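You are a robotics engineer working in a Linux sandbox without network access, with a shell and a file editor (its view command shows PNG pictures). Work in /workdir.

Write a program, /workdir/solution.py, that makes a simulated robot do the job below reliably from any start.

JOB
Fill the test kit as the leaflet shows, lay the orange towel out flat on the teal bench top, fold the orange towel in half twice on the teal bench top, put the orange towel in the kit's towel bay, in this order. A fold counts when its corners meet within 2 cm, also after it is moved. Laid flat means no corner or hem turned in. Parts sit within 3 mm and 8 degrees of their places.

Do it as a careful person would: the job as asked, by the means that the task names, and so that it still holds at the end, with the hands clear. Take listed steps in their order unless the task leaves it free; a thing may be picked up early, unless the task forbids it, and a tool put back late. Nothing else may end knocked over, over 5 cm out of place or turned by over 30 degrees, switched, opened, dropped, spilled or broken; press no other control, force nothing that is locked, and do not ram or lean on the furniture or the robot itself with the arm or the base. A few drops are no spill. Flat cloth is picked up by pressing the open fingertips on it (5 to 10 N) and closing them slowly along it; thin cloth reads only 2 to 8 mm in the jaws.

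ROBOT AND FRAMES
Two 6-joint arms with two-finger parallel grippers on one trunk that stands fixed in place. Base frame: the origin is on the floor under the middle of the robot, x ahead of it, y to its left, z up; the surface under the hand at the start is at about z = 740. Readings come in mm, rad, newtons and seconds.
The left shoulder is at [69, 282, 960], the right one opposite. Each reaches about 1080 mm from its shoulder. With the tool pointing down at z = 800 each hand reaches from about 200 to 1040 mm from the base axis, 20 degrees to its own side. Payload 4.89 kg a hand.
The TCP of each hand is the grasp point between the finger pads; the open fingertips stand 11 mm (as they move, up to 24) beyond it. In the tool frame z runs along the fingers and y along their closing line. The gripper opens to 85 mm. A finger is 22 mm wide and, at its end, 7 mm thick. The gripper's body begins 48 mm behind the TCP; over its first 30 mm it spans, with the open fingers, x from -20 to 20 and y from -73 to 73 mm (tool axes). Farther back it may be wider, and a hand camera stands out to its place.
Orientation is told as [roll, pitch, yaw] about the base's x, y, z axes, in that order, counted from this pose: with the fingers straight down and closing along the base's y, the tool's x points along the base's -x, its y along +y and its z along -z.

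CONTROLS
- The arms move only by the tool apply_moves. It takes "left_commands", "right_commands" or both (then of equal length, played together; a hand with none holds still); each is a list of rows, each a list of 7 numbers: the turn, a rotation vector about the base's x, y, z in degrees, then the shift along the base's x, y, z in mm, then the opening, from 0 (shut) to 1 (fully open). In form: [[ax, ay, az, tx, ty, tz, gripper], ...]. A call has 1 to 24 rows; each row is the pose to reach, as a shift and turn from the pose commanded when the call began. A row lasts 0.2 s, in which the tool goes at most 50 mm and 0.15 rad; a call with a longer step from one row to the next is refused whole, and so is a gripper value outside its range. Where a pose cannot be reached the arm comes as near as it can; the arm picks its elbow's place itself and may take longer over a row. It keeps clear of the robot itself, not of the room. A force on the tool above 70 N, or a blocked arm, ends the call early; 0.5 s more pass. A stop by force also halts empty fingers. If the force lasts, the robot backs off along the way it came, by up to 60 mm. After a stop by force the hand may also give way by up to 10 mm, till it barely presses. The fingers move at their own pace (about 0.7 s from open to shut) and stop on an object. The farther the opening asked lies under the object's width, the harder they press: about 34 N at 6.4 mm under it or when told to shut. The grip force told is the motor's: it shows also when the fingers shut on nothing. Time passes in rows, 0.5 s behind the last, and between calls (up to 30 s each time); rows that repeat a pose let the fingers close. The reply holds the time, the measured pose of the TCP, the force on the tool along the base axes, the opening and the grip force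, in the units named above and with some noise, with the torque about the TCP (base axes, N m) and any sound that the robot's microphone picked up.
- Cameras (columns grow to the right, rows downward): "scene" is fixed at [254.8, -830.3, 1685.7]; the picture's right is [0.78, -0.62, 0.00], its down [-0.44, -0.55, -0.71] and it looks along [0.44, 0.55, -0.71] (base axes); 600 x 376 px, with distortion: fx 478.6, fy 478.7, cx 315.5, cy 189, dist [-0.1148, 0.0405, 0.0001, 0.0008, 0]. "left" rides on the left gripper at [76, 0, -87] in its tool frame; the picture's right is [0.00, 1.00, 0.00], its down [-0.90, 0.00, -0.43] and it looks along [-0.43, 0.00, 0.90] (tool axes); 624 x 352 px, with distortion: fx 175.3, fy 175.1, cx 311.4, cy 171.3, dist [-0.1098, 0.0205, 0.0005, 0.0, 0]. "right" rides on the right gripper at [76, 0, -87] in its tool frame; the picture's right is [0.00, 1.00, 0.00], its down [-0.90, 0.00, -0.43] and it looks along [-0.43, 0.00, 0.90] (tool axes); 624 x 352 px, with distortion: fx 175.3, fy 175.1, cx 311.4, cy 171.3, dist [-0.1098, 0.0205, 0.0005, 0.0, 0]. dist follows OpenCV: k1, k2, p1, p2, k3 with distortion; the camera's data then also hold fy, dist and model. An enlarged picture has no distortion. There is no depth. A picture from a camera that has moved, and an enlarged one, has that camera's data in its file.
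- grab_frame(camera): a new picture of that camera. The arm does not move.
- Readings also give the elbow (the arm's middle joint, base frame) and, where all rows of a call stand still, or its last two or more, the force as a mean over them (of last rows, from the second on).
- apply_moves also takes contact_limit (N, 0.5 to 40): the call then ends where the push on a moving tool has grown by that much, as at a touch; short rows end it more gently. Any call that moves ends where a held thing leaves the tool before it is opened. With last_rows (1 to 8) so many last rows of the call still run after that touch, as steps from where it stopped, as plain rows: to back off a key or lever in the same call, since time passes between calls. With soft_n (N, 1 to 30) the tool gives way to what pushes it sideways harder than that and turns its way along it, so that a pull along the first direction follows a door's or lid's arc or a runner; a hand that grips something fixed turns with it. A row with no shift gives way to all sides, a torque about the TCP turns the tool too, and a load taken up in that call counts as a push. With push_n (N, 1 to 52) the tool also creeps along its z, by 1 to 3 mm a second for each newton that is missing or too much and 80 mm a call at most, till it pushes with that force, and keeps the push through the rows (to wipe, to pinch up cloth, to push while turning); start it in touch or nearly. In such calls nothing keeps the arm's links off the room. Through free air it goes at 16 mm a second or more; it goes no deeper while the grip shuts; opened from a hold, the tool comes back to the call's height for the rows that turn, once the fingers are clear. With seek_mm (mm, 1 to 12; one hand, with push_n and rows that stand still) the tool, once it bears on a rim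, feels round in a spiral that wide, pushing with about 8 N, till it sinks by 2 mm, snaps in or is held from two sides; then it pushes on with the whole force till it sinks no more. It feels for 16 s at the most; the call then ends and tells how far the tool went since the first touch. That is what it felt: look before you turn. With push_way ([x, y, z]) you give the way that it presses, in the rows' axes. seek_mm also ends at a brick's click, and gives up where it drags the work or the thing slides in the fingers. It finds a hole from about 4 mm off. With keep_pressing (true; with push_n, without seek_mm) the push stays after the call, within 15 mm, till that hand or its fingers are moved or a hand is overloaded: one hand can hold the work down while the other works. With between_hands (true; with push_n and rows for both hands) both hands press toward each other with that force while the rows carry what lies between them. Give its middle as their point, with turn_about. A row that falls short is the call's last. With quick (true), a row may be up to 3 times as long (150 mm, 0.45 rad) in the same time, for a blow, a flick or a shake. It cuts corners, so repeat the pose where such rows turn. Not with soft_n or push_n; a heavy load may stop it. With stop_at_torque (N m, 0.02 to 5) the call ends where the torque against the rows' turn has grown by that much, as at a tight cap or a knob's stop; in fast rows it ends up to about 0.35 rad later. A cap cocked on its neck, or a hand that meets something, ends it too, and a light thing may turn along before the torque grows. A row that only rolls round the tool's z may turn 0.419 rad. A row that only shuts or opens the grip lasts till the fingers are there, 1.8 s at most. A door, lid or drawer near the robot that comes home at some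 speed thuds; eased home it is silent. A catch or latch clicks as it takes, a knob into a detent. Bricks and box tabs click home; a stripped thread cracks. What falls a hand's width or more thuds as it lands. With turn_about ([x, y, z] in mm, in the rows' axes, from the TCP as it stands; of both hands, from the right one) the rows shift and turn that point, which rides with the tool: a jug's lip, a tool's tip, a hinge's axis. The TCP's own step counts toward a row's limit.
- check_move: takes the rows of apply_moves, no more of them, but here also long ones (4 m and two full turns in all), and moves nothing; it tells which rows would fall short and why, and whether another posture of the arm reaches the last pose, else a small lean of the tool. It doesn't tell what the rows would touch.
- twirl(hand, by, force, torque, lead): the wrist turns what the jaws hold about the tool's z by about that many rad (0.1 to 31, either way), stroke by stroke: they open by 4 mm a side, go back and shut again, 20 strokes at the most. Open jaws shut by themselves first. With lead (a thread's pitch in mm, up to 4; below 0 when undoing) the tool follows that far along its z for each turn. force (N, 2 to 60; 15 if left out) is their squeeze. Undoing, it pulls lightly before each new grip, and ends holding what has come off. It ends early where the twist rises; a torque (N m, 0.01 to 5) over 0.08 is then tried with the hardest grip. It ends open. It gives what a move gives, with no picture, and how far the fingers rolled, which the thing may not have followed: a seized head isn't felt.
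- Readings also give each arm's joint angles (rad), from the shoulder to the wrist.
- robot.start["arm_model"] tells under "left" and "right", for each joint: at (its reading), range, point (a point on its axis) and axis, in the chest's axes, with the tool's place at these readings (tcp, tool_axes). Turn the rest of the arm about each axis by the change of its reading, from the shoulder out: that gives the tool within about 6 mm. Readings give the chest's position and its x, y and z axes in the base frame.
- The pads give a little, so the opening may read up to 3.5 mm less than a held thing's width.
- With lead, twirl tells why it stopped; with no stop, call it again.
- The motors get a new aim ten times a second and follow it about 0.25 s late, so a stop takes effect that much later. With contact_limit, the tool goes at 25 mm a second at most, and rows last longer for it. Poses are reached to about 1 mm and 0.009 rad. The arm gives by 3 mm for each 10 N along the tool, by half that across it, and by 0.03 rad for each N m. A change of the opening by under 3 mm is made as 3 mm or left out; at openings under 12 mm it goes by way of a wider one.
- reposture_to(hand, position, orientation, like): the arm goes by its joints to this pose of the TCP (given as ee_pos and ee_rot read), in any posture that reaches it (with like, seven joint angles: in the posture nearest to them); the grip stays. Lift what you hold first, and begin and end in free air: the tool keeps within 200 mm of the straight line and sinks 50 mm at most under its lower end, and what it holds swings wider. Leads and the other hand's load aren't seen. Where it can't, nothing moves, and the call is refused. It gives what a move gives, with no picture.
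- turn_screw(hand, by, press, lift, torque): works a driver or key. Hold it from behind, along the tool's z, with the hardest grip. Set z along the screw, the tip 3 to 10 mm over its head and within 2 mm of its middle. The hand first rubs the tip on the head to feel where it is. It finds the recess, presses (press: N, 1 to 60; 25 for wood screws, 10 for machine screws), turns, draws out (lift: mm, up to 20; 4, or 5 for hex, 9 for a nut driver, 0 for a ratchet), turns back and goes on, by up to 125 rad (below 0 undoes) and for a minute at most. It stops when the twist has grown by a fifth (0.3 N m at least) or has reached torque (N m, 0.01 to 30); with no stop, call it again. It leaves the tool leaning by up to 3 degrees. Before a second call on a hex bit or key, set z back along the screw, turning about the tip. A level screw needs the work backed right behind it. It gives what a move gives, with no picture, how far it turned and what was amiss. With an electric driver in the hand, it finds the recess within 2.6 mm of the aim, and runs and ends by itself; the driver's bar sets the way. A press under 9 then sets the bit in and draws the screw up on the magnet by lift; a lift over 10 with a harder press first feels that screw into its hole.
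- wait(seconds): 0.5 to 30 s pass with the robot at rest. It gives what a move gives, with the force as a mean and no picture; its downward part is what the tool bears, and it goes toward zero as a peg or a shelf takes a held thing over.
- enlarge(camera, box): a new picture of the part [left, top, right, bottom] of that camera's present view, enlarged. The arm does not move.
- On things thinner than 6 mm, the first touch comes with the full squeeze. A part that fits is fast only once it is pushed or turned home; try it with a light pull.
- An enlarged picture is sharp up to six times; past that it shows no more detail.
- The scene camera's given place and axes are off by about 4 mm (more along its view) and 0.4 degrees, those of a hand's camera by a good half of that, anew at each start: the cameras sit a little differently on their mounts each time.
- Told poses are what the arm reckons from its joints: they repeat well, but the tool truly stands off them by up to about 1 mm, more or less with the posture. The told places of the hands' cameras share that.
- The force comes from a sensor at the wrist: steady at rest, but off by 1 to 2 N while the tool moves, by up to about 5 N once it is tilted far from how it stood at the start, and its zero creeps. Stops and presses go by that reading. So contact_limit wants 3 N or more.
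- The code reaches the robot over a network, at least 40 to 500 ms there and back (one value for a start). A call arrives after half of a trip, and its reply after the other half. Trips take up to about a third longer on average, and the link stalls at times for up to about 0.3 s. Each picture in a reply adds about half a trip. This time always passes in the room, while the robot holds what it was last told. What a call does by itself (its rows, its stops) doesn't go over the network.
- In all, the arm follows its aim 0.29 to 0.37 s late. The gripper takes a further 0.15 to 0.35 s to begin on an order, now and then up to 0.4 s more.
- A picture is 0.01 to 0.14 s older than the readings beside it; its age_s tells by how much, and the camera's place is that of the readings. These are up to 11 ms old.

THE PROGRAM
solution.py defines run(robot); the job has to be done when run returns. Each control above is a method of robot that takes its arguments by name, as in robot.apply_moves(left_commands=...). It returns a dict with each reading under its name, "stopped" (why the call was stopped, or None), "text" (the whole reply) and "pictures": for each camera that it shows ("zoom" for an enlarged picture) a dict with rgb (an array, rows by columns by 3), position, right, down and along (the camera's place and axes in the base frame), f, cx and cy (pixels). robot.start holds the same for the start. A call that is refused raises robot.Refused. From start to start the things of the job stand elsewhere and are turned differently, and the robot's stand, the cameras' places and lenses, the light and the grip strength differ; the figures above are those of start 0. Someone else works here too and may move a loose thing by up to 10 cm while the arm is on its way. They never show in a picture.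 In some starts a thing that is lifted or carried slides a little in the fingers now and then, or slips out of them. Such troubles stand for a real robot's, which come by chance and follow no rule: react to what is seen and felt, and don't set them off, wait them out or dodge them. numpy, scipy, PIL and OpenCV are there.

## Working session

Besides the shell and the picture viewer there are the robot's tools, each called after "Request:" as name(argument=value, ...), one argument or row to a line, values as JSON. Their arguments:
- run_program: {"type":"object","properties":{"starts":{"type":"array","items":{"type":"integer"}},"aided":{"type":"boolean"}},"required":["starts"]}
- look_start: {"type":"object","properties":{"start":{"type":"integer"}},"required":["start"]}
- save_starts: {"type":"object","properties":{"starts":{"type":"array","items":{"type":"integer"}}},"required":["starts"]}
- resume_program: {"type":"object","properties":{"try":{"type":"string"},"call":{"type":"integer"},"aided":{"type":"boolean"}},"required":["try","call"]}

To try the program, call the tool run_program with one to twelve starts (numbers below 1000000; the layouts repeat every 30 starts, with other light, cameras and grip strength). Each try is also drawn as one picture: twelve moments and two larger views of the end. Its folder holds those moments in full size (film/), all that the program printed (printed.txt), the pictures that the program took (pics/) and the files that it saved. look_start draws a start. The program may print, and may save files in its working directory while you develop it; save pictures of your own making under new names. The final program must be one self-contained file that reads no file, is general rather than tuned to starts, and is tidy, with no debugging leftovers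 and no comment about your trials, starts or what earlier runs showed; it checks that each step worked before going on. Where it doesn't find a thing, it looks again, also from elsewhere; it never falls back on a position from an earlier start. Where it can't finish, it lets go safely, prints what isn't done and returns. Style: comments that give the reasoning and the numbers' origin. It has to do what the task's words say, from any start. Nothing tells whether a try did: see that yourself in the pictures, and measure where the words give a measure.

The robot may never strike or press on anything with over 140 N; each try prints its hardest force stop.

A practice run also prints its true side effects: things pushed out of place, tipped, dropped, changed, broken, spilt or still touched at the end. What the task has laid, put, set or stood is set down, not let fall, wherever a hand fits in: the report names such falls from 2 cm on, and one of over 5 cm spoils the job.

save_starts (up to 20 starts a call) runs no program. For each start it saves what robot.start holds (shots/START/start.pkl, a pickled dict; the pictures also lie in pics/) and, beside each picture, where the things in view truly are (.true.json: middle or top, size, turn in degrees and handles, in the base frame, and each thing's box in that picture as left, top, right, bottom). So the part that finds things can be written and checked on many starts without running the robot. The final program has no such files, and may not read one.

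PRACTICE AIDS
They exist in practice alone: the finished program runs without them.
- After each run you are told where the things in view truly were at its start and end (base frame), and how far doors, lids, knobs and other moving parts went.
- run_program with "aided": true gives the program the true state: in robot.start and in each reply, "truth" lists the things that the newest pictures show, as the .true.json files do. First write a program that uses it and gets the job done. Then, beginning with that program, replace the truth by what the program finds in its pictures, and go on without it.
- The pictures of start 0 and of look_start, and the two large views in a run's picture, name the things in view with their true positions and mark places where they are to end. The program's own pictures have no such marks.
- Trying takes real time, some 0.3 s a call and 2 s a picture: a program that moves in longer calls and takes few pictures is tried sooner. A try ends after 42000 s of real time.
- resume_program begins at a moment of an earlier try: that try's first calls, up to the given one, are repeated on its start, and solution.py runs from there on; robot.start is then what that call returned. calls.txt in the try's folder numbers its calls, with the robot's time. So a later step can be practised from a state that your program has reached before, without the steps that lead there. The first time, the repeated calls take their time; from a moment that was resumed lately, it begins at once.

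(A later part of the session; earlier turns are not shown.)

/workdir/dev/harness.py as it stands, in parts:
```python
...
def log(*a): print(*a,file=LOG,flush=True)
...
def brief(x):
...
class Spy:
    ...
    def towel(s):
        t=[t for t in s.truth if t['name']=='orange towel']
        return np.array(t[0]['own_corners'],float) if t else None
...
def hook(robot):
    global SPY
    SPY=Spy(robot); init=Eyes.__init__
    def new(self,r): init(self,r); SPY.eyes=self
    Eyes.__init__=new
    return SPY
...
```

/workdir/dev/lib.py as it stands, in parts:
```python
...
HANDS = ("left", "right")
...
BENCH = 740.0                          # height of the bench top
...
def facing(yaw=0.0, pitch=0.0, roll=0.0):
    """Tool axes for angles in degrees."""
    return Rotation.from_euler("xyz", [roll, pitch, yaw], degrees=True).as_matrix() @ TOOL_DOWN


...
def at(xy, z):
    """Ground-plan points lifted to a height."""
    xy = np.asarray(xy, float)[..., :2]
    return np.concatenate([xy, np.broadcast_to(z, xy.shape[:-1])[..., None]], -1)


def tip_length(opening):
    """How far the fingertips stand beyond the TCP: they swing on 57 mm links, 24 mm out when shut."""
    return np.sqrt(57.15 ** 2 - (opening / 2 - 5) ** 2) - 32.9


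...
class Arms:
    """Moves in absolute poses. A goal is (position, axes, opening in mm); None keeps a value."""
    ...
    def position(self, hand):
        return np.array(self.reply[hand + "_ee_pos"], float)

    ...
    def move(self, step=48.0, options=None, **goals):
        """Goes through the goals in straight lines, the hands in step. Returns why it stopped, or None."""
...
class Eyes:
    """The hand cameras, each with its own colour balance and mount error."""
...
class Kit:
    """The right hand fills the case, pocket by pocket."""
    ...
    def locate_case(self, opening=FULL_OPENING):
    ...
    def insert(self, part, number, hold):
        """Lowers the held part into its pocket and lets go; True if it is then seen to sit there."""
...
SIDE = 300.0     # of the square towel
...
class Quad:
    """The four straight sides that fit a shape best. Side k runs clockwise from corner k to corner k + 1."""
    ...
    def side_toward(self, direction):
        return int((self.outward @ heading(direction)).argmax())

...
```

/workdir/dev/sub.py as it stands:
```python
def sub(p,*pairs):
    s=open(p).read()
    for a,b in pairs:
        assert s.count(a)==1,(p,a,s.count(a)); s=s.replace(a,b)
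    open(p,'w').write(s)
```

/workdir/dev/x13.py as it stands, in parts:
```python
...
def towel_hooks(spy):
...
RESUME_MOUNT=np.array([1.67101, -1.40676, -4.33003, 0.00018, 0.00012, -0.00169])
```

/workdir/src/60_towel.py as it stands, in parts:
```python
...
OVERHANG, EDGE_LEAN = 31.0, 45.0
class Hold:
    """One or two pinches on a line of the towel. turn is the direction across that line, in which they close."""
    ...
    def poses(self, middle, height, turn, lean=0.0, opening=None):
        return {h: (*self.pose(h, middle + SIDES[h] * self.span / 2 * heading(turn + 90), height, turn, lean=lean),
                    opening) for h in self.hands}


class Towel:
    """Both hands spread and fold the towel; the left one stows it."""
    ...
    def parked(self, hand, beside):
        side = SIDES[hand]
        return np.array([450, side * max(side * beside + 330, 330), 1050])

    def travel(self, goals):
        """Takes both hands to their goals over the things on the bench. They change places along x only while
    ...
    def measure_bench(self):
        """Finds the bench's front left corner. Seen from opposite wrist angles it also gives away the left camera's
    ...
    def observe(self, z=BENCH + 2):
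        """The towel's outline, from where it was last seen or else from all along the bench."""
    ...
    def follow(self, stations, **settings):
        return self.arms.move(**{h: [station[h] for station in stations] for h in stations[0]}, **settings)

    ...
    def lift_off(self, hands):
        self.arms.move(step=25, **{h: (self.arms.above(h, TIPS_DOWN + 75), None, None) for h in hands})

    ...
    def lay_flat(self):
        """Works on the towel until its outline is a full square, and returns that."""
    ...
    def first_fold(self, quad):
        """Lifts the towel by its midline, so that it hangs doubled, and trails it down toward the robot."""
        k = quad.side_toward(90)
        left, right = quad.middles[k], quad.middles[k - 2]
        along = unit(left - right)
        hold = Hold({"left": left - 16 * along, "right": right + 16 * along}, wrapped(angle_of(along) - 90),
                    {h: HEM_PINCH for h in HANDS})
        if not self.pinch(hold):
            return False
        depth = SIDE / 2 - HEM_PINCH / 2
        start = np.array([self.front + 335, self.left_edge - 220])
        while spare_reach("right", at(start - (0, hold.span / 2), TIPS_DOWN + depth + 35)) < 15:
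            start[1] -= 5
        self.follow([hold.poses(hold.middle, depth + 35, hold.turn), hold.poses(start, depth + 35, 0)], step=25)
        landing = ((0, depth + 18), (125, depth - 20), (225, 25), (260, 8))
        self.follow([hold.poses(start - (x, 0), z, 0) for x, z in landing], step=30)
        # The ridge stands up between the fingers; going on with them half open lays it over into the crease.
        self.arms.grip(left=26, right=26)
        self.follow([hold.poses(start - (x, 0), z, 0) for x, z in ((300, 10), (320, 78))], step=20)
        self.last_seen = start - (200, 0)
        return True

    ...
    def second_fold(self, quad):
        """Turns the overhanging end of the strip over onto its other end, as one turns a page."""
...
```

```bash
cd /workdir && cat dev/harness.py dev/x13.py dev/mock2.py dev/pk.py dev/t18.py dev/t19.py
```

```text
import time, pickle, traceback
T0=time.time()
LOG=open('log.txt','w')
np.set_printoptions(suppress=True,linewidth=200)
def log(*a): print(*a,file=LOG,flush=True)
NAMES=['blue test gauge', 'green test gauge', 'large test adapter', 'medium test adapter', 'red test gauge', 'small test adapter']
TABLE=np.array([[[508,44],[410,-153],[685,-119],[533,-139],[662,-26],[653,70]],[[652,85],[481,-119],[436,-20],[457,152],[544,-23],[346,92]],[[578,-77],[658,-162],[432,-47],[532,9],[707,-72],[604,123]],[[688,-179],[569,-178],[795,-163],[470,-295],[601,-274],[809,-110]],[[656,-119],[528,-83],[665,-196],[377,-83],[543,32],[368,-9]],[[538,10],[493,103],[639,-78],[649,118],[685,30],[793,110]],[[443,20],[623,-169],[527,-170],[568,85],[363,-100],[368,0]],[[627,0],[728,89],[414,-106],[604,115],[489,105],[430,124]],[[482,67],[659,-4],[665,105],[805,-203],[677,-151],[826,-16]],[[586,-121],[571,12],[497,-10],[500,-74],[691,-105],[705,8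]],[[739,-122],[754,15],[570,-164],[523,-85],[649,-86],[582,-103]],[[337,-27],[566,-119],[515,-247],[331,-148],[481,24],[571,-254]],[[579,-103],[646,-204],[612,-289],[562,-300],[555,-189],[697,-76]],[[505,-143],[393,-1],[409,-241],[460,-4],[665,-7],[465,-61]],[[617,-20],[806,-93],[529,-43],[538,-102],[723,-100],[653,92]],[[536,-30],[625,-132],[766,-149],[547,-272],[540,-194],[592,-256]],[[645,37],[547,-166],[770,-78],[472,-148],[534,26],[637,-92]],[[618,-99],[466,-49],[625,121],[667,24],[719,-109],[697,-37]],[[388,-112],[548,-173],[657,47],[621,-192],[659,-105],[561,-33]],[[650,-148],[760,-87],[395,-49],[513,-36],[642,13],[597,88]],[[741,-88],[602,37],[566,123],[511,-113],[580,-116],[441,-38]],[[493,3],[611,-31],[644,68],[708,-136],[784,40],[655,164]],[[451,51],[622,42],[581,139],[506,113],[417,-82],[546,-117]],[[717,43],[793,-233],[457,-136],[661,-104],[745,-140],[594,27]],[[478,-119],[703,-165],[335,-246],[360,-94],[634,53],[571,-114]],[[516,-34],[421,14],[669,67],[554,-136],[625,-67],[692,-116]],[[490,-236],[629,-215],[602,-49],[480,-32],[695,-2],[752,-232]],[[399,-154],[717,-213],[403,-291],[681,-104],[638,-20],[640,-180]],[[605,-159],[671,-67],[706,30],[495,-55],[712,-158],[566,59]],[[550,-109],[702,-125],[548,-26],[818,-73],[769,-219],[518,-220]]])
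def layout(robot):
    seen={t['name']:t['centre'][:2] for t in robot.start.get('truth',[]) if t['name'] in NAMES}
    return int(np.argmax(sum((np.linalg.norm(TABLE[:,NAMES.index(n)]-p,axis=1)<6)*1 for n,p in seen.items())+np.zeros(30)))
def brief(x):
    if isinstance(x,np.ndarray): return x.round(1).tolist() if x.size<13 else '[..]'
    if isinstance(x,(float,np.floating)): return round(float(x),2)
    if isinstance(x,dict): return {k:brief(v) for k,v in x.items()}
    if isinstance(x,(list,tuple)): return [brief(v) for v in x]
    if type(x).__name__=='Hold': return brief(x.places),round(x.turn),brief(x.twists),x.openings
    if isinstance(x,Part): return (x.kind,brief(x.place),brief(x.turn),x.tilt,x.base)
    if type(x).__name__=='Quad': return 'Q',x.lengths.round().tolist(),x.blunt.round(1).tolist(),round(float(x.ragged),1)
    if type(x).__name__=='Shape': return 'S',round(float(x.share),3),brief(x.middle),brief(Quad(x))
    if x is None or isinstance(x,(int,str,bool,np.bool_,np.integer)): return x
    return type(x).__name__
class Cap(Exception): pass
class Spy:
    def __init__(s,r):
        s.r=r; s.start=r.start; s.n=0; s.truth=r.start.get('truth',[]); s.shots=[]; s.eyes=None; s.tag=''; s.t=0; s.cap=1e9; s.realcap=1e9
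    def __getattr__(s,k):
        f=getattr(s.r,k)
        if k=='Refused': return f
        def g(**a):
            s.n+=1; return f(**a)
        return g
    def towel(s):
        t=[t for t in s.truth if t['name']=='orange towel']
        return np.array(t[0]['own_corners'],float) if t else None
    def enlarge(s,**k):
        r=s.r.enlarge(**k); s.n+=1; s.truth=r.get('truth',[])
        t=[t for t in s.truth if t['name']=='orange towel']
        s.shots.append(dict(n=s.n,hand=k['camera'],tag=s.tag,truth=s.truth,mount=s.eyes.mount[k['camera']],t=s.t))
        pickle.dump(s.shots,open('shots.pkl','wb'))
        log(f"  #{s.n} pic{len(s.shots)-1} {k['camera']}",*([np.array(t[0]['own_corners']).astype(int).tolist(),'open',t[0]['lies_open'],'top',t[0]['top_z']] if t else []))
        return r
    def apply_moves(s,**k):
        if s.t>s.cap or time.time()-T0>s.realcap: raise Cap()
        try: r=s.r.apply_moves(**k)
        except s.r.Refused as e: log('REFUSED',e,k); raise
        s.n+=1; s.t=r['t']
        hs=[h for h in HANDS if h+'_commands' in k]
        odd=[l for l in r['text'].splitlines() if any(w in l.lower() for w in ('short','sound','reach','slid','slip'))]
        log(f"  #{s.n} t{r['t']} r{time.time()-T0:.0f} n{len(k[hs[0]+'_commands'])}",*[f"{a}={b}" for a,b in k.items() if 'commands' not in a],
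            *[f"{h[0].upper()}{r[h+'_ee_pos']} F{r[h+'_force']} w{r[h+'_grip_width']}" for h in hs],(r['stopped'] or '')[:110],' '.join(odd)[:200])
        return r
SPY=None
def watch(cls,*names):
    for n in names:
        def make(n,f):
            def g(self,*a,**k):
                log(n,*[brief(x) for x in a],brief(k) or ''); old=SPY.tag; SPY.tag=n
                r=f(self,*a,**k); SPY.tag=old
                if r is not None: log(n,'->',brief(r))
                return r
            setattr(cls,n,g)
        make(n,getattr(cls,n))
def rig(robot):
    global SPY
    SPY=Spy(robot); arms,eyes=Arms(SPY),Eyes(SPY); SPY.eyes=eyes
    return SPY,arms,eyes

def hook(robot):
    global SPY
    SPY=Spy(robot); init=Eyes.__init__
    def new(self,r): init(self,r); SPY.eyes=self
    Eyes.__init__=new
    return SPY
def kit_report(truth):
    T=[t for t in truth if t['name'].split()[-1] in('gauge','adapter','coupling')]
    return len(T),sum(t['foot_top_z'][0]==752 and t['tilt']<3 for t in T)
real_run=run
def gap_of(C):
    return round(float(max(np.linalg.norm(a-b) for a in C for b in C)))
def pair_gap(C):
    d=lambda i,j:np.linalg.norm(C[i]-C[j])
    return round(float(min(max(d(0,1),d(2,3)),max(d(0,3),d(1,2)))))
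def towel_hooks(spy):
    ev=[]
    watch(Towel,'measure_bench','observe','spread','drag','pinch','set_down','wipe_corner','first_fold','push','take_edge','bring_to_edge','second_fold','stow','is_stowed','lay_flat')
    obs=Towel.observe
    def observe(self,*a):
        sh=obs(self,*a); C=spy.towel(); g=gap_of(C) if C is not None else -1
        ev.append(f'{sh.share:.2f}'+(f'[g{g}]' if g<80 else f'[p{pair_gap(C)}]' if pair_gap(C)<50 and ev[-1] in('F1','P') else '')); return sh
    Towel.observe=observe
    for name,tag in (('first_fold','F1'),('second_fold','F2'),('stow','ST'),('push','P'),('wipe_corner','W'),('drag','D')):
        def make(f,tag):
            def g(self,*a,**k):
                r=f(self,*a,**k); ev.append(tag+('x' if r is False else '')); return r
            return g
        setattr(Towel,name,make(getattr(Towel,name),tag))
    return ev
def run(robot):
    spy=hook(robot); spy.cap=CAP; spy.realcap=REALCAP
    watch(Kit,'calibrate','survey','approach','take','aim_at_pocket','insert','locate_case','clear_spot','examine','set_aside','fetch','quarter_turn','stand_up','clear_case','feel_top')
    ev=towel_hooks(spy); fill=Kit.fill
    def filling(self):
        if robot.start['t']>50:
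            self.empty=[]; self.locate_case(); self.eyes.mount['right']=RESUME_MOUNT
        else: fill(self)
        ev.append(f'kit{kit_report(spy.truth)[1]}@{spy.t:.0f}')
    Kit.fill=filling
    try: real_run(spy)
    except Cap: print('cap')
    except Exception: log(traceback.format_exc()); print('ERR',traceback.format_exc()[-400:])
    print(*ev)
CAP,REALCAP=900,9000
RESUME_MOUNT=np.array([1.67101, -1.40676, -4.33003, 0.00018, 0.00012, -0.00169])
"""kinematic mock: python3 dev/mock.py  (runs solution.py in /tmp/mock)"""
import os,sys,runpy,numpy as np,cv2,pickle
from scipy.spatial.transform import Rotation as R
D=np.diag([-1.,1,-1])
class Refused(Exception): pass
class Mock:
    Refused=Refused
    def __init__(s,states,start=3):
        s.start=pickle.load(open(f'/workdir/shots/{start}/start.pkl','rb')); s.t=0; s.states=states; s.k=0
        s.p={h:np.array(s.start[h+'_ee_pos'],float) for h in('left','right')}; s.a={h:D.copy() for h in s.p}; s.w={h:85. for h in s.p}; s.held=False
    def rep(s,st=None):
        r={'t':round(s.t,1),'stopped':st,'text':''}
        for h in s.p:
            r[h+'_ee_pos']=s.p[h].round(1).tolist(); r[h+'_ee_rot']=R.from_matrix(s.a[h]@D.T).as_euler('xyz').tolist(); r[h+'_force']=[0,0,0]; r[h+'_torque']=[0,0,0]
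            r[h+'_grip_width']=max(s.w[h],6.0); r[h+'_grip_force']=30 if s.w[h]<3 else 0
        return r
    def apply_moves(s,**k):
        st=None; n=set()
        for h in s.p:
            rows=k.get(h+'_commands')
            if rows is None: continue
            rows=np.array(rows,float); n.add(len(rows)); assert 1<=len(rows)<=24 and len(n)==1 and np.isfinite(rows).all()
            prev=np.zeros(7)
            for r in rows:
                turn=(R.from_rotvec(r[:3],degrees=True)*R.from_rotvec(prev[:3],degrees=True).inv()).magnitude(); d=np.linalg.norm(r[3:6]-prev[3:6])
                if d>50 or turn>(0.419 if d==0 else 0.15): raise Refused(f'{h} {d} {turn}')
                prev=r
            s.p[h]=s.p[h]+prev[3:6]; s.a[h]=R.from_rotvec(prev[:3],degrees=True).as_matrix()@s.a[h]; s.w[h]=prev[6]*85
            if 'push_n' in k: s.p[h][2]=764
            if s.p[h][2]<750: print('LOW',h,s.p[h])
        held=min(s.w.values())<2
        pass
        if (s.held and not held) or k.get('contact_limit')==3: s.k=min(s.k+1,len(s.states)-1)
        s.held=held; s.t+=0.2*n.pop()+0.7
        return s.rep(st)
    def wait(s,seconds): return s.rep()
    def enlarge(s,camera,box):
        A=s.a[camera]; o=s.p[camera]+A@[76,0,-87]; ax=np.array([[0,1,0],[-.903,0,-.43],[-.43,0,.903]])@A.T
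        z=624/(box[2]-box[0]); f=175.3*z; cx=(311.4-box[0])*z; cy=(171.3-box[1])*z; H=int((box[3]-box[1])*z)
        u,v=np.meshgrid(np.arange(624),np.arange(H)); rays=np.stack([(u-cx)/f,(v-cy)/f,np.ones(u.shape)],-1)@ax
        P=(o+rays*((742-o[2])/np.minimum(rays[...,2],-1e-3))[...,None])[...,:2].astype(np.float32)
        world=np.full((1600,1400,3),120,np.uint8); world[800-560:800+623,306:1000]=(78,130,128)
        poly=np.array(s.states[s.k],float); cv2.fillPoly(world,[(poly+(0,800)).astype(np.int32)],(205,100,30))
        im=cv2.remap(world,P[...,0],P[...,1]+800,cv2.INTER_LINEAR)
        tr=[{'name':'orange towel','own_corners':np.c_[poly[[0]*4],[741]*4].tolist(),'lies_open':1,'top_z':742}]
        return {'truth':tr,'pictures':{'zoom':dict(rgb=im,position=o,right=ax[0],down=ax[1],along=ax[2],f=f,cx=cx,cy=cy)}}
box=lambda a,b,c,d:[(a,c),(b,c),(b,d),(a,d)]
STATES=[box(345,640,-175,120),box(370,520,250,548),box(370,520,360,658),box(370,520,360,510),box(370,520,508,658),box(600,750,-520,-370)]
os.makedirs('/tmp/mock',exist_ok=True); os.chdir('/tmp/mock')
for start in map(int,sys.argv[1:] or [3]):
    g=runpy.run_path('/workdir/solution.py'); g=g['run'].__globals__
    def cal(self,*a,**k): self.case=g['Case']((536.5,-445),0)
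    g['Kit'].calibrate=cal; g['Kit'].fill=cal; g['Kit'].locate_case=cal; g['Kit'].check=lambda s:None
    m=Mock(STATES,start); g['run'](m); print('mock time',round(m.t),'state',m.k)
    if os.path.exists('log.txt'): os.system('grep -A14 Traceback log.txt')
import sys; sys.path.insert(0,'/workdir/dev')
from seq import *
ims=[]
for a in sys.argv[2:]:
    run,ps=a.split(':'); S=shots(run)
    for p in ps.split(','):
        im=cv2.imread(S[int(p)]['file']); cv2.putText(im,run.split('start')[-1]+' p'+p+' '+S[int(p)]['tag'],(4,16),0,0.55,(0,255,255),1); ims.append(im)
mont(ims,'/workdir/out/a.png',int(sys.argv[1]),480,320)
import sys,glob,time,re; sys.path.insert(0,'/workdir/dev')
from t14 import *
def events(run):
    """(kind, picture index before take_edge, seat, turn, width)"""
    out=[]; n=0; L=open(run+'/log.txt').read().splitlines(); stage=None
    for i,l in enumerate(L):
        m=re.match(r'\s+#\d+ pic(\d+)',l)
        if m: n=int(m[1])
        if l.startswith('second_fold ('): stage='F2'
        if l.startswith('stow ('): stage='ST'
        if l.startswith('take_edge ->'):
            seat,turn=eval(l.split('->')[1]); w=float(re.search(r' w([\d.]+)',L[i-1])[1]); out.append((stage,n,seat,turn,w))
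    return out
def edge(S):
    t=[t for s in S for t in s['truth'] if 'bench' in t['name']][0]; return t['top'][1]+590
if __name__=='__main__':
  ims=[]
  for run in sorted(glob.glob('runs/'+sys.argv[1]+'_start*')):
    S=shots(run); E=edge(S)
    for stage,n,seat,turn,w in events(run):
        if stage!=sys.argv[2]: continue
        C=corners(S[n]); v=view(S[n]); q=Quad(find_towel(v)); k=q.side_toward(90)
        print(run[-3:],stage,n,'w',w,'turn',round(turn),'seat',round(seat[1]-E),'front',round(q.middles[k][1]-E),[(round(c[1]-E),round(c[2]-740)) for c in C[np.argsort(-C[:,1])][:4 if stage=='ST' else 2]],'dx',round(C[C[:,1]>E-60,0].mean()-seat[0]))
        c=np.array([seat[0],E-50]); pl=Plan(v,c-110,c+110,742,0.75); im=np.ascontiguousarray(pl.rgb[::-1,:,::-1]); cv2.putText(im,run[-3:]+' w%.1f'%w,(2,14),0,0.5,(0,255,255),1); ims.append(im)
  mont(ims,'/workdir/out/a.png',5,294,294)
import sys,glob,time,re; sys.path.insert(0,'/workdir/dev')
from t18 import *
ims=[]
for run in sorted(glob.glob('runs/'+sys.argv[1]+'_start*')):
    S=shots(run); E=edge(S); L=open(run+'/log.txt').read().splitlines(); n=0; stage=None; seq=[]
    for i,l in enumerate(L):
        m=re.match(r'\s+#\d+ pic(\d+)',l)
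        if m:
            n=int(m[1])
            if stage=='pushed': seq.append(n); stage='F2'
        if l.startswith('second_fold ('): stage='F2'; seq=[n]
        if l.startswith('push') and stage=='F2': stage='pushed'
        if l.startswith('second_fold ->'):
            stage=None
            if 'False' in l:
                for k in seq[:3]:
                    v=view(S[k]); c=np.array([corners(S[seq[0]])[:,0].mean()-72,E-170]); pl=Plan(v,c-(110,240),c+(110,240),742,1.3); im=np.ascontiguousarray(pl.rgb[::-1,:,::-1]); cv2.putText(im,run[-2:]+' p%d'%k,(2,14),0,0.5,(0,255,255),1); ims.append(im)
mont(ims,'/workdir/out/a.png',8,170,370)
```

```bash
cd /workdir && python3 dev/t19.py 025 && cp out/a.png out/b.png && python3 dev/t18.py 025 F2 && cp out/a.png out/c.png && python3 dev/t18.py 025 ST
```

```text
101 F2 40 w 2.6 turn 88 seat 15 front 28 [(27, -2), (22, -3)] dx 57
t72 F2 43 w 2.4 turn 88 seat 16 front 26 [(27, -9), (23, -13)] dx 56
t73 F2 48 w 2.4 turn 88 seat 16 front 31 [(27, -6), (25, -3)] dx 58
t74 F2 54 w 2.3 turn 89 seat 15 front 28 [(28, -11), (28, 5)] dx 54
t75 F2 50 w 2.4 turn 89 seat 16 front 29 [(29, -4), (26, -9)] dx 58
t76 F2 39 w 2.4 turn 89 seat 16 front 31 [(29, -3), (25, -3)] dx 56
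t77 F2 55 w 2.9 turn 89 seat 15 front 29 [(29, -14), (29, -3)] dx 62
t78 F2 48 w 2.3 turn 87 seat 15 front 28 [(20, 1), (19, 3)] dx 60
t79 F2 57 w 2.4 turn 89 seat 17 front 30 [(30, -7), (27, -8)] dx 60
t80 F2 44 w 2.4 turn 88 seat 15 front 26 [(25, -2), (25, -6)] dx 59
t83 F2 43 w 2.3 turn -269 seat 16 front 29 [(30, -3), (28, -9)] dx 58
t94 F2 44 w 2.9 turn 88 seat 16 front 27 [(27, -7), (25, -8)] dx 60
101 ST 46 w 5.1 turn 88 seat 15 front 33 [(37, 5), (30, -9), (28, 9), (27, -4)] dx -56
t72 ST 47 w 4.8 turn 89 seat 16 front 35 [(37, 2), (31, -10), (31, 10), (28, 2)] dx -57
t74 ST 58 w 2.3 turn 87 seat 15 front 24 [(24, 5), (24, 2), (18, 2), (16, 1)] dx -57
t75 ST 58 w 4.8 turn 88 seat 16 front 29 [(32, 4), (25, 0), (25, 7), (25, 3)] dx -55
t76 ST 43 w 4.8 turn 88 seat 16 front 33 [(35, 2), (32, 1), (30, -9), (28, 7)] dx -57
t77 ST 60 w 2.3 turn 89 seat 15 front 30 [(29, 3), (28, 5), (18, 2), (15, 1)] dx -57
t78 ST 52 w 4.7 turn 88 seat 15 front 34 [(34, -6), (34, -13), (30, -14), (28, 1)] dx -55
t80 ST 48 w 4.0 turn 88 seat 15 front 32 [(31, -3), (28, -3), (27, -7), (27, 4)] dx -55
t83 ST 48 w 2.9 turn 89 seat 16 front 26 [(25, 4), (20, 6), (15, 3), (13, 1)] dx -56
```

View /workdir/out/b.png

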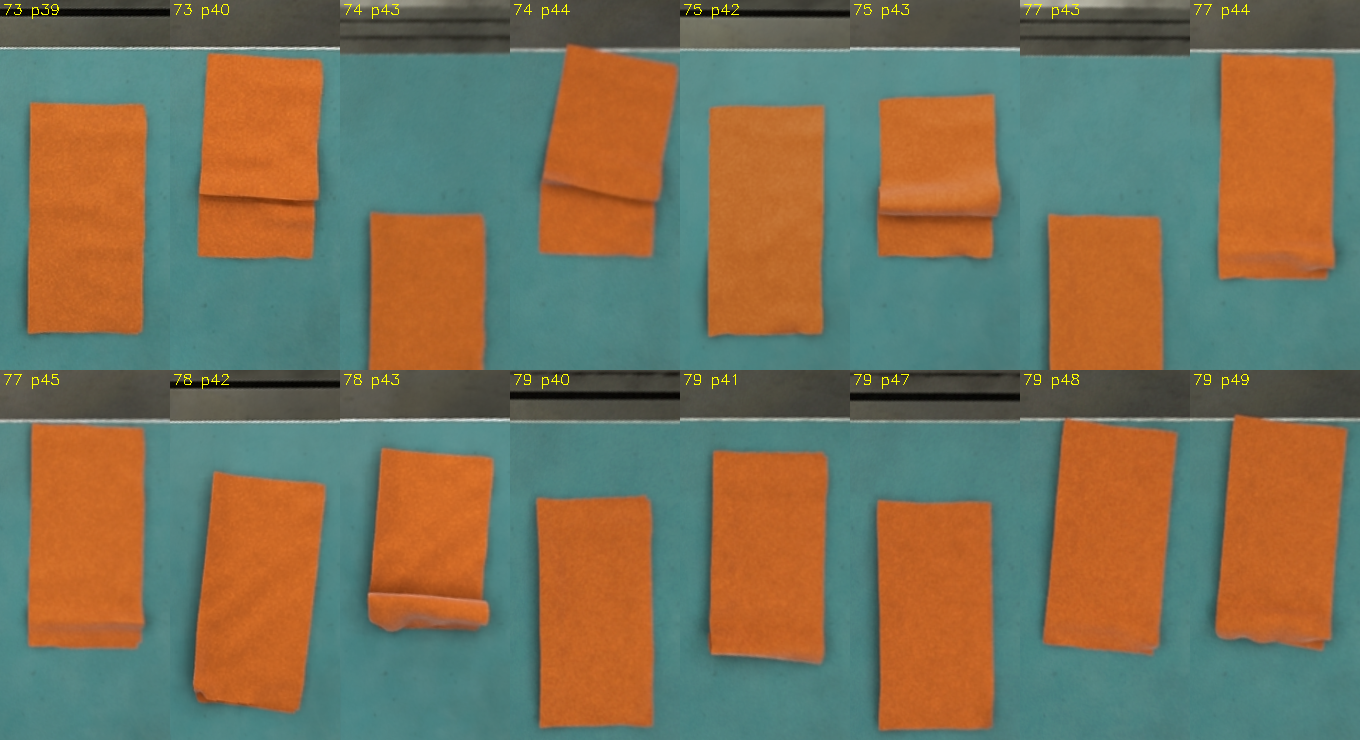

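```bash
cd /workdir && cat dev/sub.py dev/build.py
python3 - <<'EOF'
import sys; sys.path.insert(0,'dev')
from sub import sub
sub('src/60_towel.py',
("""        # The ridge stands up between the fingers; going on with them half open lays it over into the crease.
""","""        # It is drawn to the bench's edge while the hands still hold its crease: pushed there, it would buckle.
        start[1] = self.left_edge + OVERHANG - SIDE / 2
        self.follow([hold.poses(start - (260, 0), 8, 0)], step=16)
        # The ridge stands up between the fingers; going on with them half open lays it over into the crease.
"""))
EOF
cat > dev/x15.py <<'EOF'
def slide(self, place, yaw, path, force, thickness, opening=85.0, step=12):
    z=BENCH+tip_length(opening)+thickness
    self.travel({"left": (at(place,850),facing(yaw),opening), "right": (self.parked("right", place[1]), facing(), None)})
    self.arms.move(left=(at(place,z+6),None,None))
    self.arms.move(left=(at(place,z-6),None,None), step=2, options={"contact_limit": 3})
    z=self.arms.position('left')[2]
    st=self.arms.move(left=[(at(p,z),facing(y),None) for p,y in path], step=step, options={"push_n":force})
    log('slide stop',st)
    self.lift_off(['left'])
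def run(robot):
    spy=hook(robot); spy.cap=900; spy.realcap=6000
    ev=towel_hooks(spy)
    arms,eyes=Arms(spy),Eyes(spy); kit=Kit(arms,eyes); kit.empty=[]; kit.locate_case(); eyes.mount['right']=RESUME_MOUNT
    T=Towel(arms,eyes,kit)
    def see(tag):
        q=Quad(T.observe()); C=spy.towel(); print(tag,brief(q),'front',round(q.middles[:,1].max()-T.left_edge),(C-(0,T.left_edge,740)).astype(int).tolist()); return q
    try:
        T.measure_bench()
        T.first_fold(T.lay_flat()); q=see('F1')
        k=q.side_toward(-90); p=q.middles[k]-55*q.outward[k]
        slide(T,p,90,[(p-(0,130),90)],2,3); T.last_seen=T.last_seen-(0,130); q=see('back 2N')
        k=q.side_toward(90); p=q.middles[k]-60*q.outward[k]
        slide(T,p,90,[(np.array([p[0],T.left_edge+OVERHANG-60]),90)],4,3); T.last_seen=T.last_seen+(0,130); q=see('forth 4N')
        old=Towel.bring_to_edge; Towel.bring_to_edge=lambda s,q,*a,**k:q
        T.second_fold(q); q=see('F2'); Towel.bring_to_edge=old
        p=q.middles.mean(0)
        slide(T,p,-90,[(p+(0,0.01*y),y) for y in np.arange(-84,91,6)][:24],3,6); q=see('turn')
        p=q.middles.mean(0)
        slide(T,p,90,[(p+(0,80),90)],3,6); q=see('stack slide')
        for x,y in ((330,322),(270,322),(480,371),(420,371),(270,272)):
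            hold=Hold({'left':np.array([x,y+266.]),'right':np.array([x,y])},0,{})
            g=hold.poses(hold.middle,25,0,opening=0.0); r=T.travel(hold.poses(hold.middle,90,0,opening=0.0)); r=T.follow([g])
            print(x,y,r,[(arms.position(h)-g[h][0]).round(1).tolist() for h in HANDS])
    except Cap: print('cap')
    except Exception: print('ERR',traceback.format_exc()[-600:])
EOF
python3 dev/build.py dev/harness.py dev/x13.py dev/x15.py && python3 dev/mock2.py
```

```text
def sub(p,*pairs):
    s=open(p).read()
    for a,b in pairs:
        assert s.count(a)==1,(p,a,s.count(a)); s=s.replace(a,b)
    open(p,'w').write(s)
import glob,sys
src=''.join(open(f).read() for f in sorted(glob.glob('/workdir/src/*.py')))
open('/workdir/dev/lib.py','w').write(src)
for f in sys.argv[1:]: src+='\n\n'+open(f).read()
open('/workdir/solution.py','w').write(src)
compile(src,'solution.py','exec')
F1 ('Q', [298.0, 150.0, 298.0, 150.0], [0.9, 1.2, 0.5, 1.0], 0.9) front -75 [[370, -373, 1], [370, -373, 1], [370, -373, 1], [370, -373, 1]]
LOW left [445.10872712 305.32994942 747.22623911]
back 2N ('Q', [301.0, 152.0, 301.0, 151.0], [1.1, 0.9, 1.7, 0.6], 1.4) front 41 [[370, -263, 1], [370, -263, 1], [370, -263, 1], [370, -263, 1]]
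LOW left [443.81891717 603.82573346 747.22623911]
forth 4N ('Q', [150.0, 150.0, 150.0, 150.0], [1.0, 0.6, 1.2, 1.0], 0.7) front -113 [[370, -263, 1], [370, -263, 1], [370, -263, 1], [370, -263, 1]]
LOW left [457.05282411 607.02237239 745.23339327]
F2 ('Q', [150.0, 150.0, 151.0, 151.0], [0.8, 1.1, 0.7, 1.1], 0.6) front 36 [[370, -115, 1], [370, -115, 1], [370, -115, 1], [370, -115, 1]]
turn ('Q', [151.0, 151.0, 151.0, 151.0], [1.1, 1.0, 1.1, 1.1], 0.7) front -991 [[600, -1143, 1], [600, -1143, 1], [600, -1143, 1], [600, -1143, 1]]
stack slide ('Q', [151.0, 151.0, 151.0, 151.0], [1.1, 1.6, 1.1, 1.1], 0.8) front -991 [[600, -1143, 1], [600, -1143, 1], [600, -1143, 1], [600, -1143, 1]]
330 322 None [[0.0, 0.0, -0.0], [0.0, 0.0, -0.0]]
270 322 None [[0.0, 0.0, -0.0], [0.0, 0.0, -0.0]]
480 371 None [[0.0, 0.0, -0.0], [0.0, 0.0, -0.0]]
420 371 None [[0.0, 0.0, -0.0], [0.0, 0.0, -0.0]]
270 272 None [[0.0, 0.0, -0.0], [0.0, 0.0, -0.0]]
mock time 162 state 5
```

```bash
cd /workdir && sed -i 's/np.arange(-84,91,6)\]\[:24\]/np.linspace(-82.5,90,24)]/' dev/x15.py && python3 dev/build.py dev/harness.py dev/x13.py dev/x15.py && python3 dev/mock2.py | tail -1
```

```text
mock time 163 state 5
```

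Request:
resume_program(
  try="017_start31",
  call=160,
  aided=true,
)

```text
start 31: the program ran to its end; ended at 423 s after 76 calls; force stops 0; side effects: none; picture: runs/026_start31/film.png
truly, at the start (base frame, mm): blue test gauge middle [652.0, 85.0, 755.0], turned 90.0 degrees; green test gauge middle [481.0, -119.0, 755.0], turned 121.0 degrees; red test gauge middle [544.0, -23.0, 755.0], turned -175.0 degrees; small test adapter middle [346.0, 92.0, 756.0], turned -11.0 degrees; test coupling middle [366.0, -61.0, 758.0], turned 129.0 degrees; medium test adapter middle [457.0, 152.0, 756.0], turned -38.0 degrees; test coupling middle [673.0, -120.0, 758.0], turned 51.0 degrees; large test adapter middle [436.0, -20.0, 756.0], turned -87.0 degrees; test coupling middle [429.0, 61.0, 758.0], turned 89.0 degrees; orange towel middle [522.0, 233.0, 755.0], its own corners [[570.0, 243.0, 741.0], [613.0, 189.0, 746.0], [436.0, 221.0, 741.0], [513.0, 322.0, 744.0]], 30% lying open; teal bench top top [650.0, 30.0, 740.0], turned -90.0 degrees; kit's towel bay top [572.0, -295.0, 744.0], turned -90.0 degrees; test kit leaflet middle [830.0, -134.0, 873.0], turned -88.0 degrees; test kit case middle [508.0, -295.0, 754.0], turned -90.0 degrees
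truly, at the end (base frame, mm): blue test gauge middle [437.0, -230.0, 767.0], turned -91.0 degrees; green test gauge middle [437.0, -297.0, 767.0], turned -89.0 degrees; red test gauge middle [437.0, -365.0, 767.0], turned -93.0 degrees; small test adapter middle [373.0, -245.0, 768.0], turned 25.0 degrees; test coupling middle [373.0, -346.0, 770.0], turned 129.0 degrees; medium test adapter middle [373.0, -312.0, 768.0], turned -39.0 degrees; test coupling middle [372.0, -280.0, 770.0], turned 49.0 degrees; large test adapter middle [373.0, -380.0, 768.0], turned -89.0 degrees; test coupling middle [373.0, -213.0, 770.0], turned 89.0 degrees; orange towel middle [429.0, 499.0, 745.0], its own corners [[361.0, 571.0, 743.0], [365.0, 566.0, 741.0], [370.0, 577.0, 754.0], [364.0, 577.0, 743.0]], 27% lying open; teal bench top top [650.0, 30.0, 740.0], turned -90.0 degrees; kit's towel bay top [572.0, -298.0, 744.0], turned -90.0 degrees
F1 ('Q', [292.0, 147.0, 298.0, 146.0], [0.4, 2.6, 0.2, 0.7], 3.9) front 27 [[506, -271, 3], [502, -266, 1], [497, 18, -17], [504, 22, -2]]
back 2N ('Q', [144.0, 301.0, 148.0, 298.0], [1.3, 7.1, 2.6, 1.6], 2.5) front -98 [[505, -401, 3], [501, -397, 1], [501, -98, 1], [508, -106, 2]]
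forth 4N ('Q', [144.0, 294.0, 148.0, 300.0], [2.1, 0.4, 3.2, 1.1], 4.1) front 28 [[508, -272, 3], [504, -267, 1], [501, 20, -16], [509, 22, -2]]
F2 ('Q', [153.0, 152.0, 146.0, 153.0], [4.3, 2.2, 4.5, 2.6], 2.7) front -129 [[508, -273, 3], [505, -268, 1], [499, -280, 13], [506, -279, 3]]
turn ('Q', [148.0, 153.0, 152.0, 152.0], [4.4, 2.1, 2.3, 4.2], 1.5) front -129 [[361, -133, 3], [364, -138, 1], [370, -127, 14], [363, -127, 3]]
stack slide ('Q', [149.0, 152.0, 151.0, 151.0], [5.4, 1.3, 2.6, 4.4], 1.8) front -49 [[361, -54, 3], [365, -59, 1], [370, -48, 14], [364, -48, 3]]
330 322 None [[-0.1, 0.1, -0.4], [0.1, 0.0, -0.1]]
270 322 out of reach [[14.7, 3.4, 31.5], [38.9, -6.9, 59.4]]
480 371 None [[0.4, 0.1, -0.3], [-0.6, 0.7, 0.6]]
420 371 None [[0.4, 0.4, -0.0], [-0.1, -0.1, -0.2]]
270 272 out of reach [[0.1, 4.8, 41.9], [7.9, -1.5, 60.9]]
```

```bash
cd /workdir
grep -n "pic" runs/026_start31/log.txt | cut -c1-60 | tail -12; grep -n "short\|reach" runs/025_start94/log.txt runs/025_start101/log.txt | cut -c1-220 | tail; python3 dev/pk.py 3 runs/026_start31:5,6,7,8,9,10
```

```text
7:  #6 pic2 left [[651, -171, 741], [356, -177, 741], [344, 
9:  #8 pic3 left [[651, -171, 741], [356, -177, 741], [344, 
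13:  #10 pic4 left [[651, -171, 741], [356, -177, 741], [344
31:  #21 pic5 left [[506, 354, 743], [502, 359, 741], [497, 
33:  #23 pic6 left [[506, 354, 743], [502, 359, 741], [497, 
35:  #25 pic7 left [[506, 354, 743], [502, 359, 741], [497, 
45:  #32 pic8 left [[505, 224, 743], [501, 228, 741], [501, 
55:  #39 pic9 left [[508, 353, 743], [504, 358, 741], [501, 
67:  #47 pic10 left [[508, 354, 743], [505, 359, 741], [499,
74:  #52 pic11 left [[508, 352, 743], [505, 357, 741], [499,
84:  #59 pic12 left [[361, 492, 743], [364, 487, 741], [370,
94:  #66 pic13 left [[361, 571, 743], [365, 566, 741], [370,
runs/025_start94/log.txt:112:  #66 t94.7 r373 n7 contact_limit=4 R[323.4, -425.6, 801.3] F[0.2, -0.3, -1.0] w22.1  right hand out of reach, approached as far as the arm can: row 6 (row 6: the arm would meet the robot's b
runs/025_start94/log.txt:305:  #188 t319.3 r1924 n7 L[324.8, 485.7, 769.7] F[-0.8, -0.3, -0.4] w25.5 R[317.0, 225.7, 773.4] F[0.5, 0.3, 0.5] w26.5  left hand out of reach, approached as far as the arm can: row 1 (row 1: 
runs/025_start101/log.txt:113:  #69 t123.2 r446 n7 contact_limit=4 R[321.2, -410.7, 805.7] F[0.0, -0.2, -0.2] w18.9  right hand out of reach, approached as far as the arm can: row 5 (row 5: the arm would meet the robot's
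runs/025_start101/log.txt:114:  #70 t124.5 r451 n4 push_n=6 R[321.2, -410.7, 805.5] F[0.2, -0.5, -0.7] w18.9  right hand out of reach, approached as far as the arm can: row 1 (row 1: the arm would meet the robot's body; 
runs/025_start101/log.txt:115:  #71 t137.5 r500 n4 push_n=6 seek_mm=4 R[321.1, -411.0, 799.6] F[0.2, 0.3, 0.0] w18.9  right hand out of reach, approached as far as the arm can: row 1, 2, 3, 4 (row 1: the arm would meet t
runs/025_start101/log.txt:155:  #95 t177.0 r637 n7 contact_limit=4 R[321.1, -444.1, 802.6] F[-0.1, -0.4, 0.2] w19.5  right hand out of reach, approached as far as the arm can: row 7 (row 7: the arm would meet the robot's
runs/025_start101/log.txt:278:  #174 t365.2 r1955 n7 L[330.7, 434.4, 770.9] F[-0.1, 0.3, 0.1] w26.2 R[315.5, 174.3, 772.8] F[0.5, -0.1, -0.1] w25.6  left hand out of reach, approached as far as the arm can: row 1 (row 1:
```

View /workdir/out/a.png

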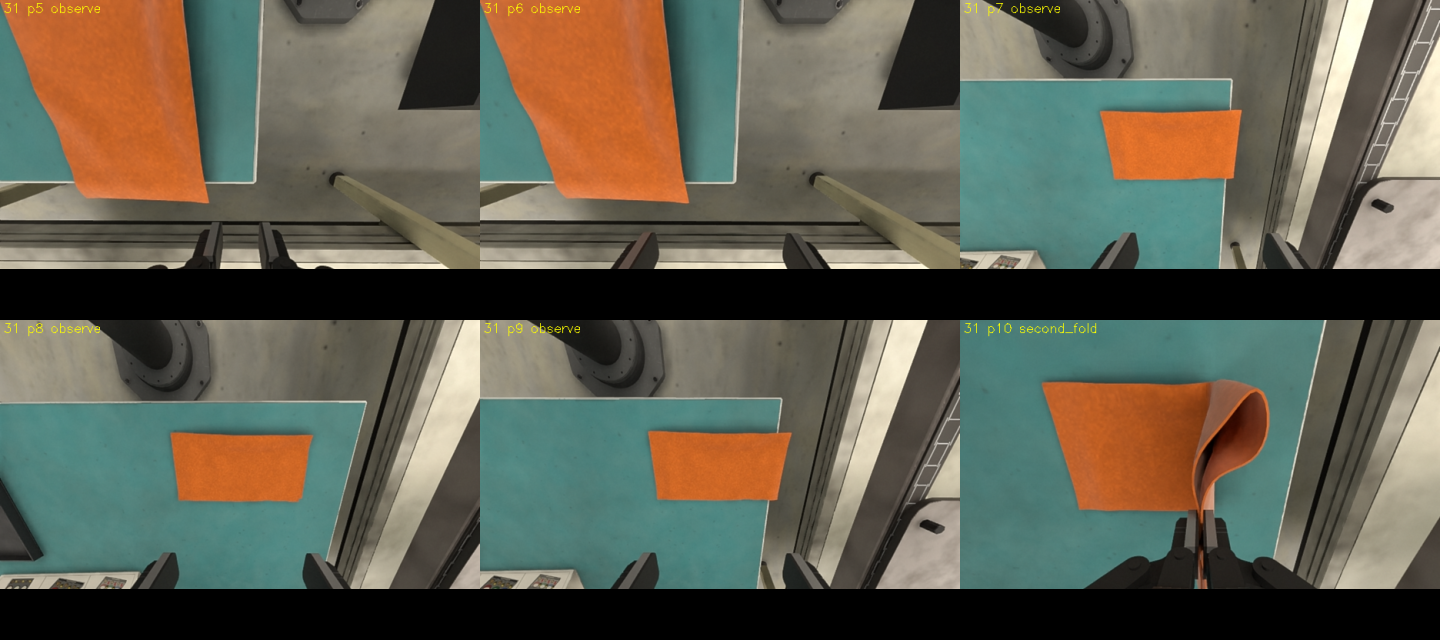

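```bash
cd /workdir && sed -n 22,54p runs/026_start31/log.txt | cut -c1-330; grep -n "short\|reach" runs/025_start94/log.txt | tail -1 | cut -c1-600; sed -n 299,308p runs/025_start94/log.txt | cut -c1-200
```

```text
pinch -> True
  #15 t298.6 r1947 n23 L[638.0, 501.8, 923.9] F[-0.6, -0.8, -0.1] w2.4 R[638.3, 239.8, 924.5] F[0.3, 0.2, -0.7] w2.4  
  #16 t302.0 r1983 n13 L[378.3, 500.8, 772.9] F[0.0, 0.2, 2.0] w2.9 R[378.2, 240.7, 772.7] F[1.3, 0.0, 0.4] w2.4  
  #17 t304.6 r2022 n9 L[377.8, 637.0, 772.8] F[-0.4, -0.4, 0.8] w2.4 R[378.3, 376.3, 772.5] F[0.3, 0.0, 0.5] w2.4  
  #18 t306.1 r2047 n1 L[377.8, 637.0, 771.6] F[-0.4, -0.3, 0.3] w26.4 R[378.5, 376.3, 772.4] F[0.5, 0.0, -0.1] w26.4  
  #19 t308.3 r2068 n7 L[317.8, 637.3, 841.9] F[-0.4, -0.3, -0.1] w26.4 R[319.6, 376.7, 837.8] F[0.6, -0.1, -0.5] w26.4  right hand out of reach, approached as far as the arm can: row 7 (row 7: the arm would meet the other arm; short by 4.0 mm and 0.0 rad)
first_fold -> True
observe 
  #20 t309.3 r2073 n19 L[317.8, 637.2, 849.9] F[-0.4, -0.4, 0.1] w26.4 R[319.8, 376.7, 837.6] F[0.6, 0.1, -0.4] w26.4  right hand out of reach, approached as far as the arm can: row 1 (row 1: the arm would meet the other arm; short by 12.0 mm and 0.0 rad)
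  #21 pic5 left [[506, 354, 743], [502, 359, 741], [497, 644, 723], [504, 648, 738]] open 0.51 top 756.0
  #22 t311.4 r2084 n19 L[317.7, 637.1, 849.9] F[-0.2, 0.0, 0.0] w85.1 R[322.4, 375.6, 832.7] F[7.3, 0.9, -10.0] w84.0  right hand out of reach, approached as far as the arm can: row 1 (row 1: the arm would meet the other arm; short by 12.0 mm and 0.0 rad)
  #23 pic6 left [[506, 354, 743], [502, 359, 741], [497, 644, 723], [504, 648, 738]] open 0.51 top 756.0
  #24 t316.4 r2105 n19 L[448.3, 564.9, 1080.2] F[-0.4, -0.3, -0.4] w85.1 R[447.2, -329.3, 1055.3] F[0.1, 0.5, -0.3] w84.7  
  #25 pic7 left [[506, 354, 743], [502, 359, 741], [497, 644, 723], [504, 648, 738]] open 0.51 top 756.0
observe -> ('S', 0.487, [430.9, 505.2], ('Q', [292.0, 147.0, 298.0, 146.0], [0.4, 2.6, 0.2, 0.7], 3.9))
  #26 t320.4 r2119 n14 L[432.4, 412.6, 850.0] F[0.1, -0.3, 0.6] w85.1 R[450.4, -330.0, 1049.6] F[0.4, 0.1, -0.1] w84.7  
  #27 t321.6 r2124 n2 L[433.2, 413.1, 760.1] F[-0.1, -0.3, 0.4] w85.1  
  #28 t323.4 r2140 n6 contact_limit=3 L[433.1, 412.8, 753.6] F[-0.8, -0.2, 1.8] w85.1 stopped in row 6 (left hand): the force on the tool changed by as much as was asked; the commanded pose now li 
  #29 t326.4 r2167 n11 push_n=2 L[432.9, 282.4, 753.2] F[-0.5, 0.7, 2.2] w85.1  
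slide stop None
  #30 t327.9 r2177 n4 L[431.8, 282.5, 839.1] F[-0.9, -0.2, 0.3] w85.1  
observe 
  #31 t331.5 r2186 n14 L[445.8, 375.6, 1080.3] F[-0.3, -0.5, 0.3] w85.1 R[450.1, -330.1, 1049.7] F[0.5, 0.4, -0.6] w84.7  
  #32 pic8 left [[505, 224, 743], [501, 228, 741], [501, 527, 741], [508, 519, 742]] open 0.53 top 756.0
observe -> ('S', 0.492, [432.7, 377.3], ('Q', [144.0, 301.0, 148.0, 298.0], [1.3, 7.1, 2.6, 1.6], 2.5))
  #33 t335.5 r2202 n14 L[434.4, 467.7, 849.7] F[-0.5, -0.6, 0.8] w85.1 R[450.0, -330.1, 1049.7] F[0.4, 0.2, -0.2] w84.7  
  #34 t336.7 r2208 n2 L[434.2, 467.9, 759.2] F[-0.2, -0.1, 0.7] w85.1  
  #35 t338.5 r2227 n6 contact_limit=3 L[434.4, 467.7, 753.7] F[-1.3, 0.0, 2.1] w85.1 stopped in row 6 (left hand): the force on the tool changed by as much as was asked; the commanded pose now li 
  #36 t341.4 r2268 n11 push_n=4 L[434.8, 597.0, 753.2] F[-0.1, -0.8, 4.0] w85.1  
slide stop None
  #37 t343.0 r2282 n4 L[434.6, 596.9, 837.6] F[-0.6, -0.2, 0.0] w85.1  
observe 
  #38 t346.6 r2294 n14 L[447.3, 507.6, 1078.7] F[-0.4, -0.6, 0.0] w85.1 R[450.0, -330.1, 1049.7] F[0.1, 0.4, -0.6] w84.7  
305:  #188 t319.3 r1924 n7 L[324.8, 485.7, 769.7] F[-0.8, -0.3, -0.4] w25.5 R[317.0, 225.7, 773.4] F[0.5, 0.3, 0.5] w26.5  left hand out of reach, approached as far as the arm can: row 1 (row 1: the arm would meet the robot's body; short by 8.0 mm and 0.0 rad)
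  #183 t308.8 r1812 n9 push_n=8 L[452.3, 296.4, 765.8] F[-0.3, -1.0, 2.4] w2.9 R[442.2, 37.7, 765.5] F[0.6, 0.8, 4.8] w2.3  
  #184 t309.9 r1828 n2 L[452.4, 298.0, 781.8] F[-0.1, -1.3, -0.7] w2.9 R[441.7, 37.5, 780.2] F[0.5, -0.3, 0.1] w2.3  
pinch -> True
  #185 t313.8 r1878 n16 L[589.5, 486.2, 922.3] F[-0.8, -1.5, -0.8] w2.9 R[589.9, 225.8, 923.6] F[0.5, -0.4, 0.5] w2.3  
  #186 t317.1 r1909 n13 L[330.0, 486.4, 769.7] F[-0.8, -0.9, -0.4] w2.9 R[329.8, 225.9, 772.4] F[0.9, 0.8, 1.4] w2.3  
  #187 t318.4 r1919 n1 L[329.5, 485.7, 769.9] F[-1.0, -0.8, -0.3] w25.5 R[329.9, 225.8, 772.2] F[0.6, 0.1, 1.0] w26.5  
  #188 t319.3 r1924 n7 L[324.8, 485.7, 769.7] F[-0.8, -0.3, -0.4] w25.5 R[317.0, 225.7, 773.4] F[0.5, 0.3, 0.5] w26.5  left hand out of reach, approached as far as the arm can: row 1 (row 1: the arm w
first_fold -> True
observe 
  #189 t323.4 r1937 n17 L[404.7, 355.8, 1080.0] F[-1.4, -0.4, 0.2] w84.8 R[449.1, -330.9, 1049.0] F[-0.1, 0.1, 0.0] w85.3  
```

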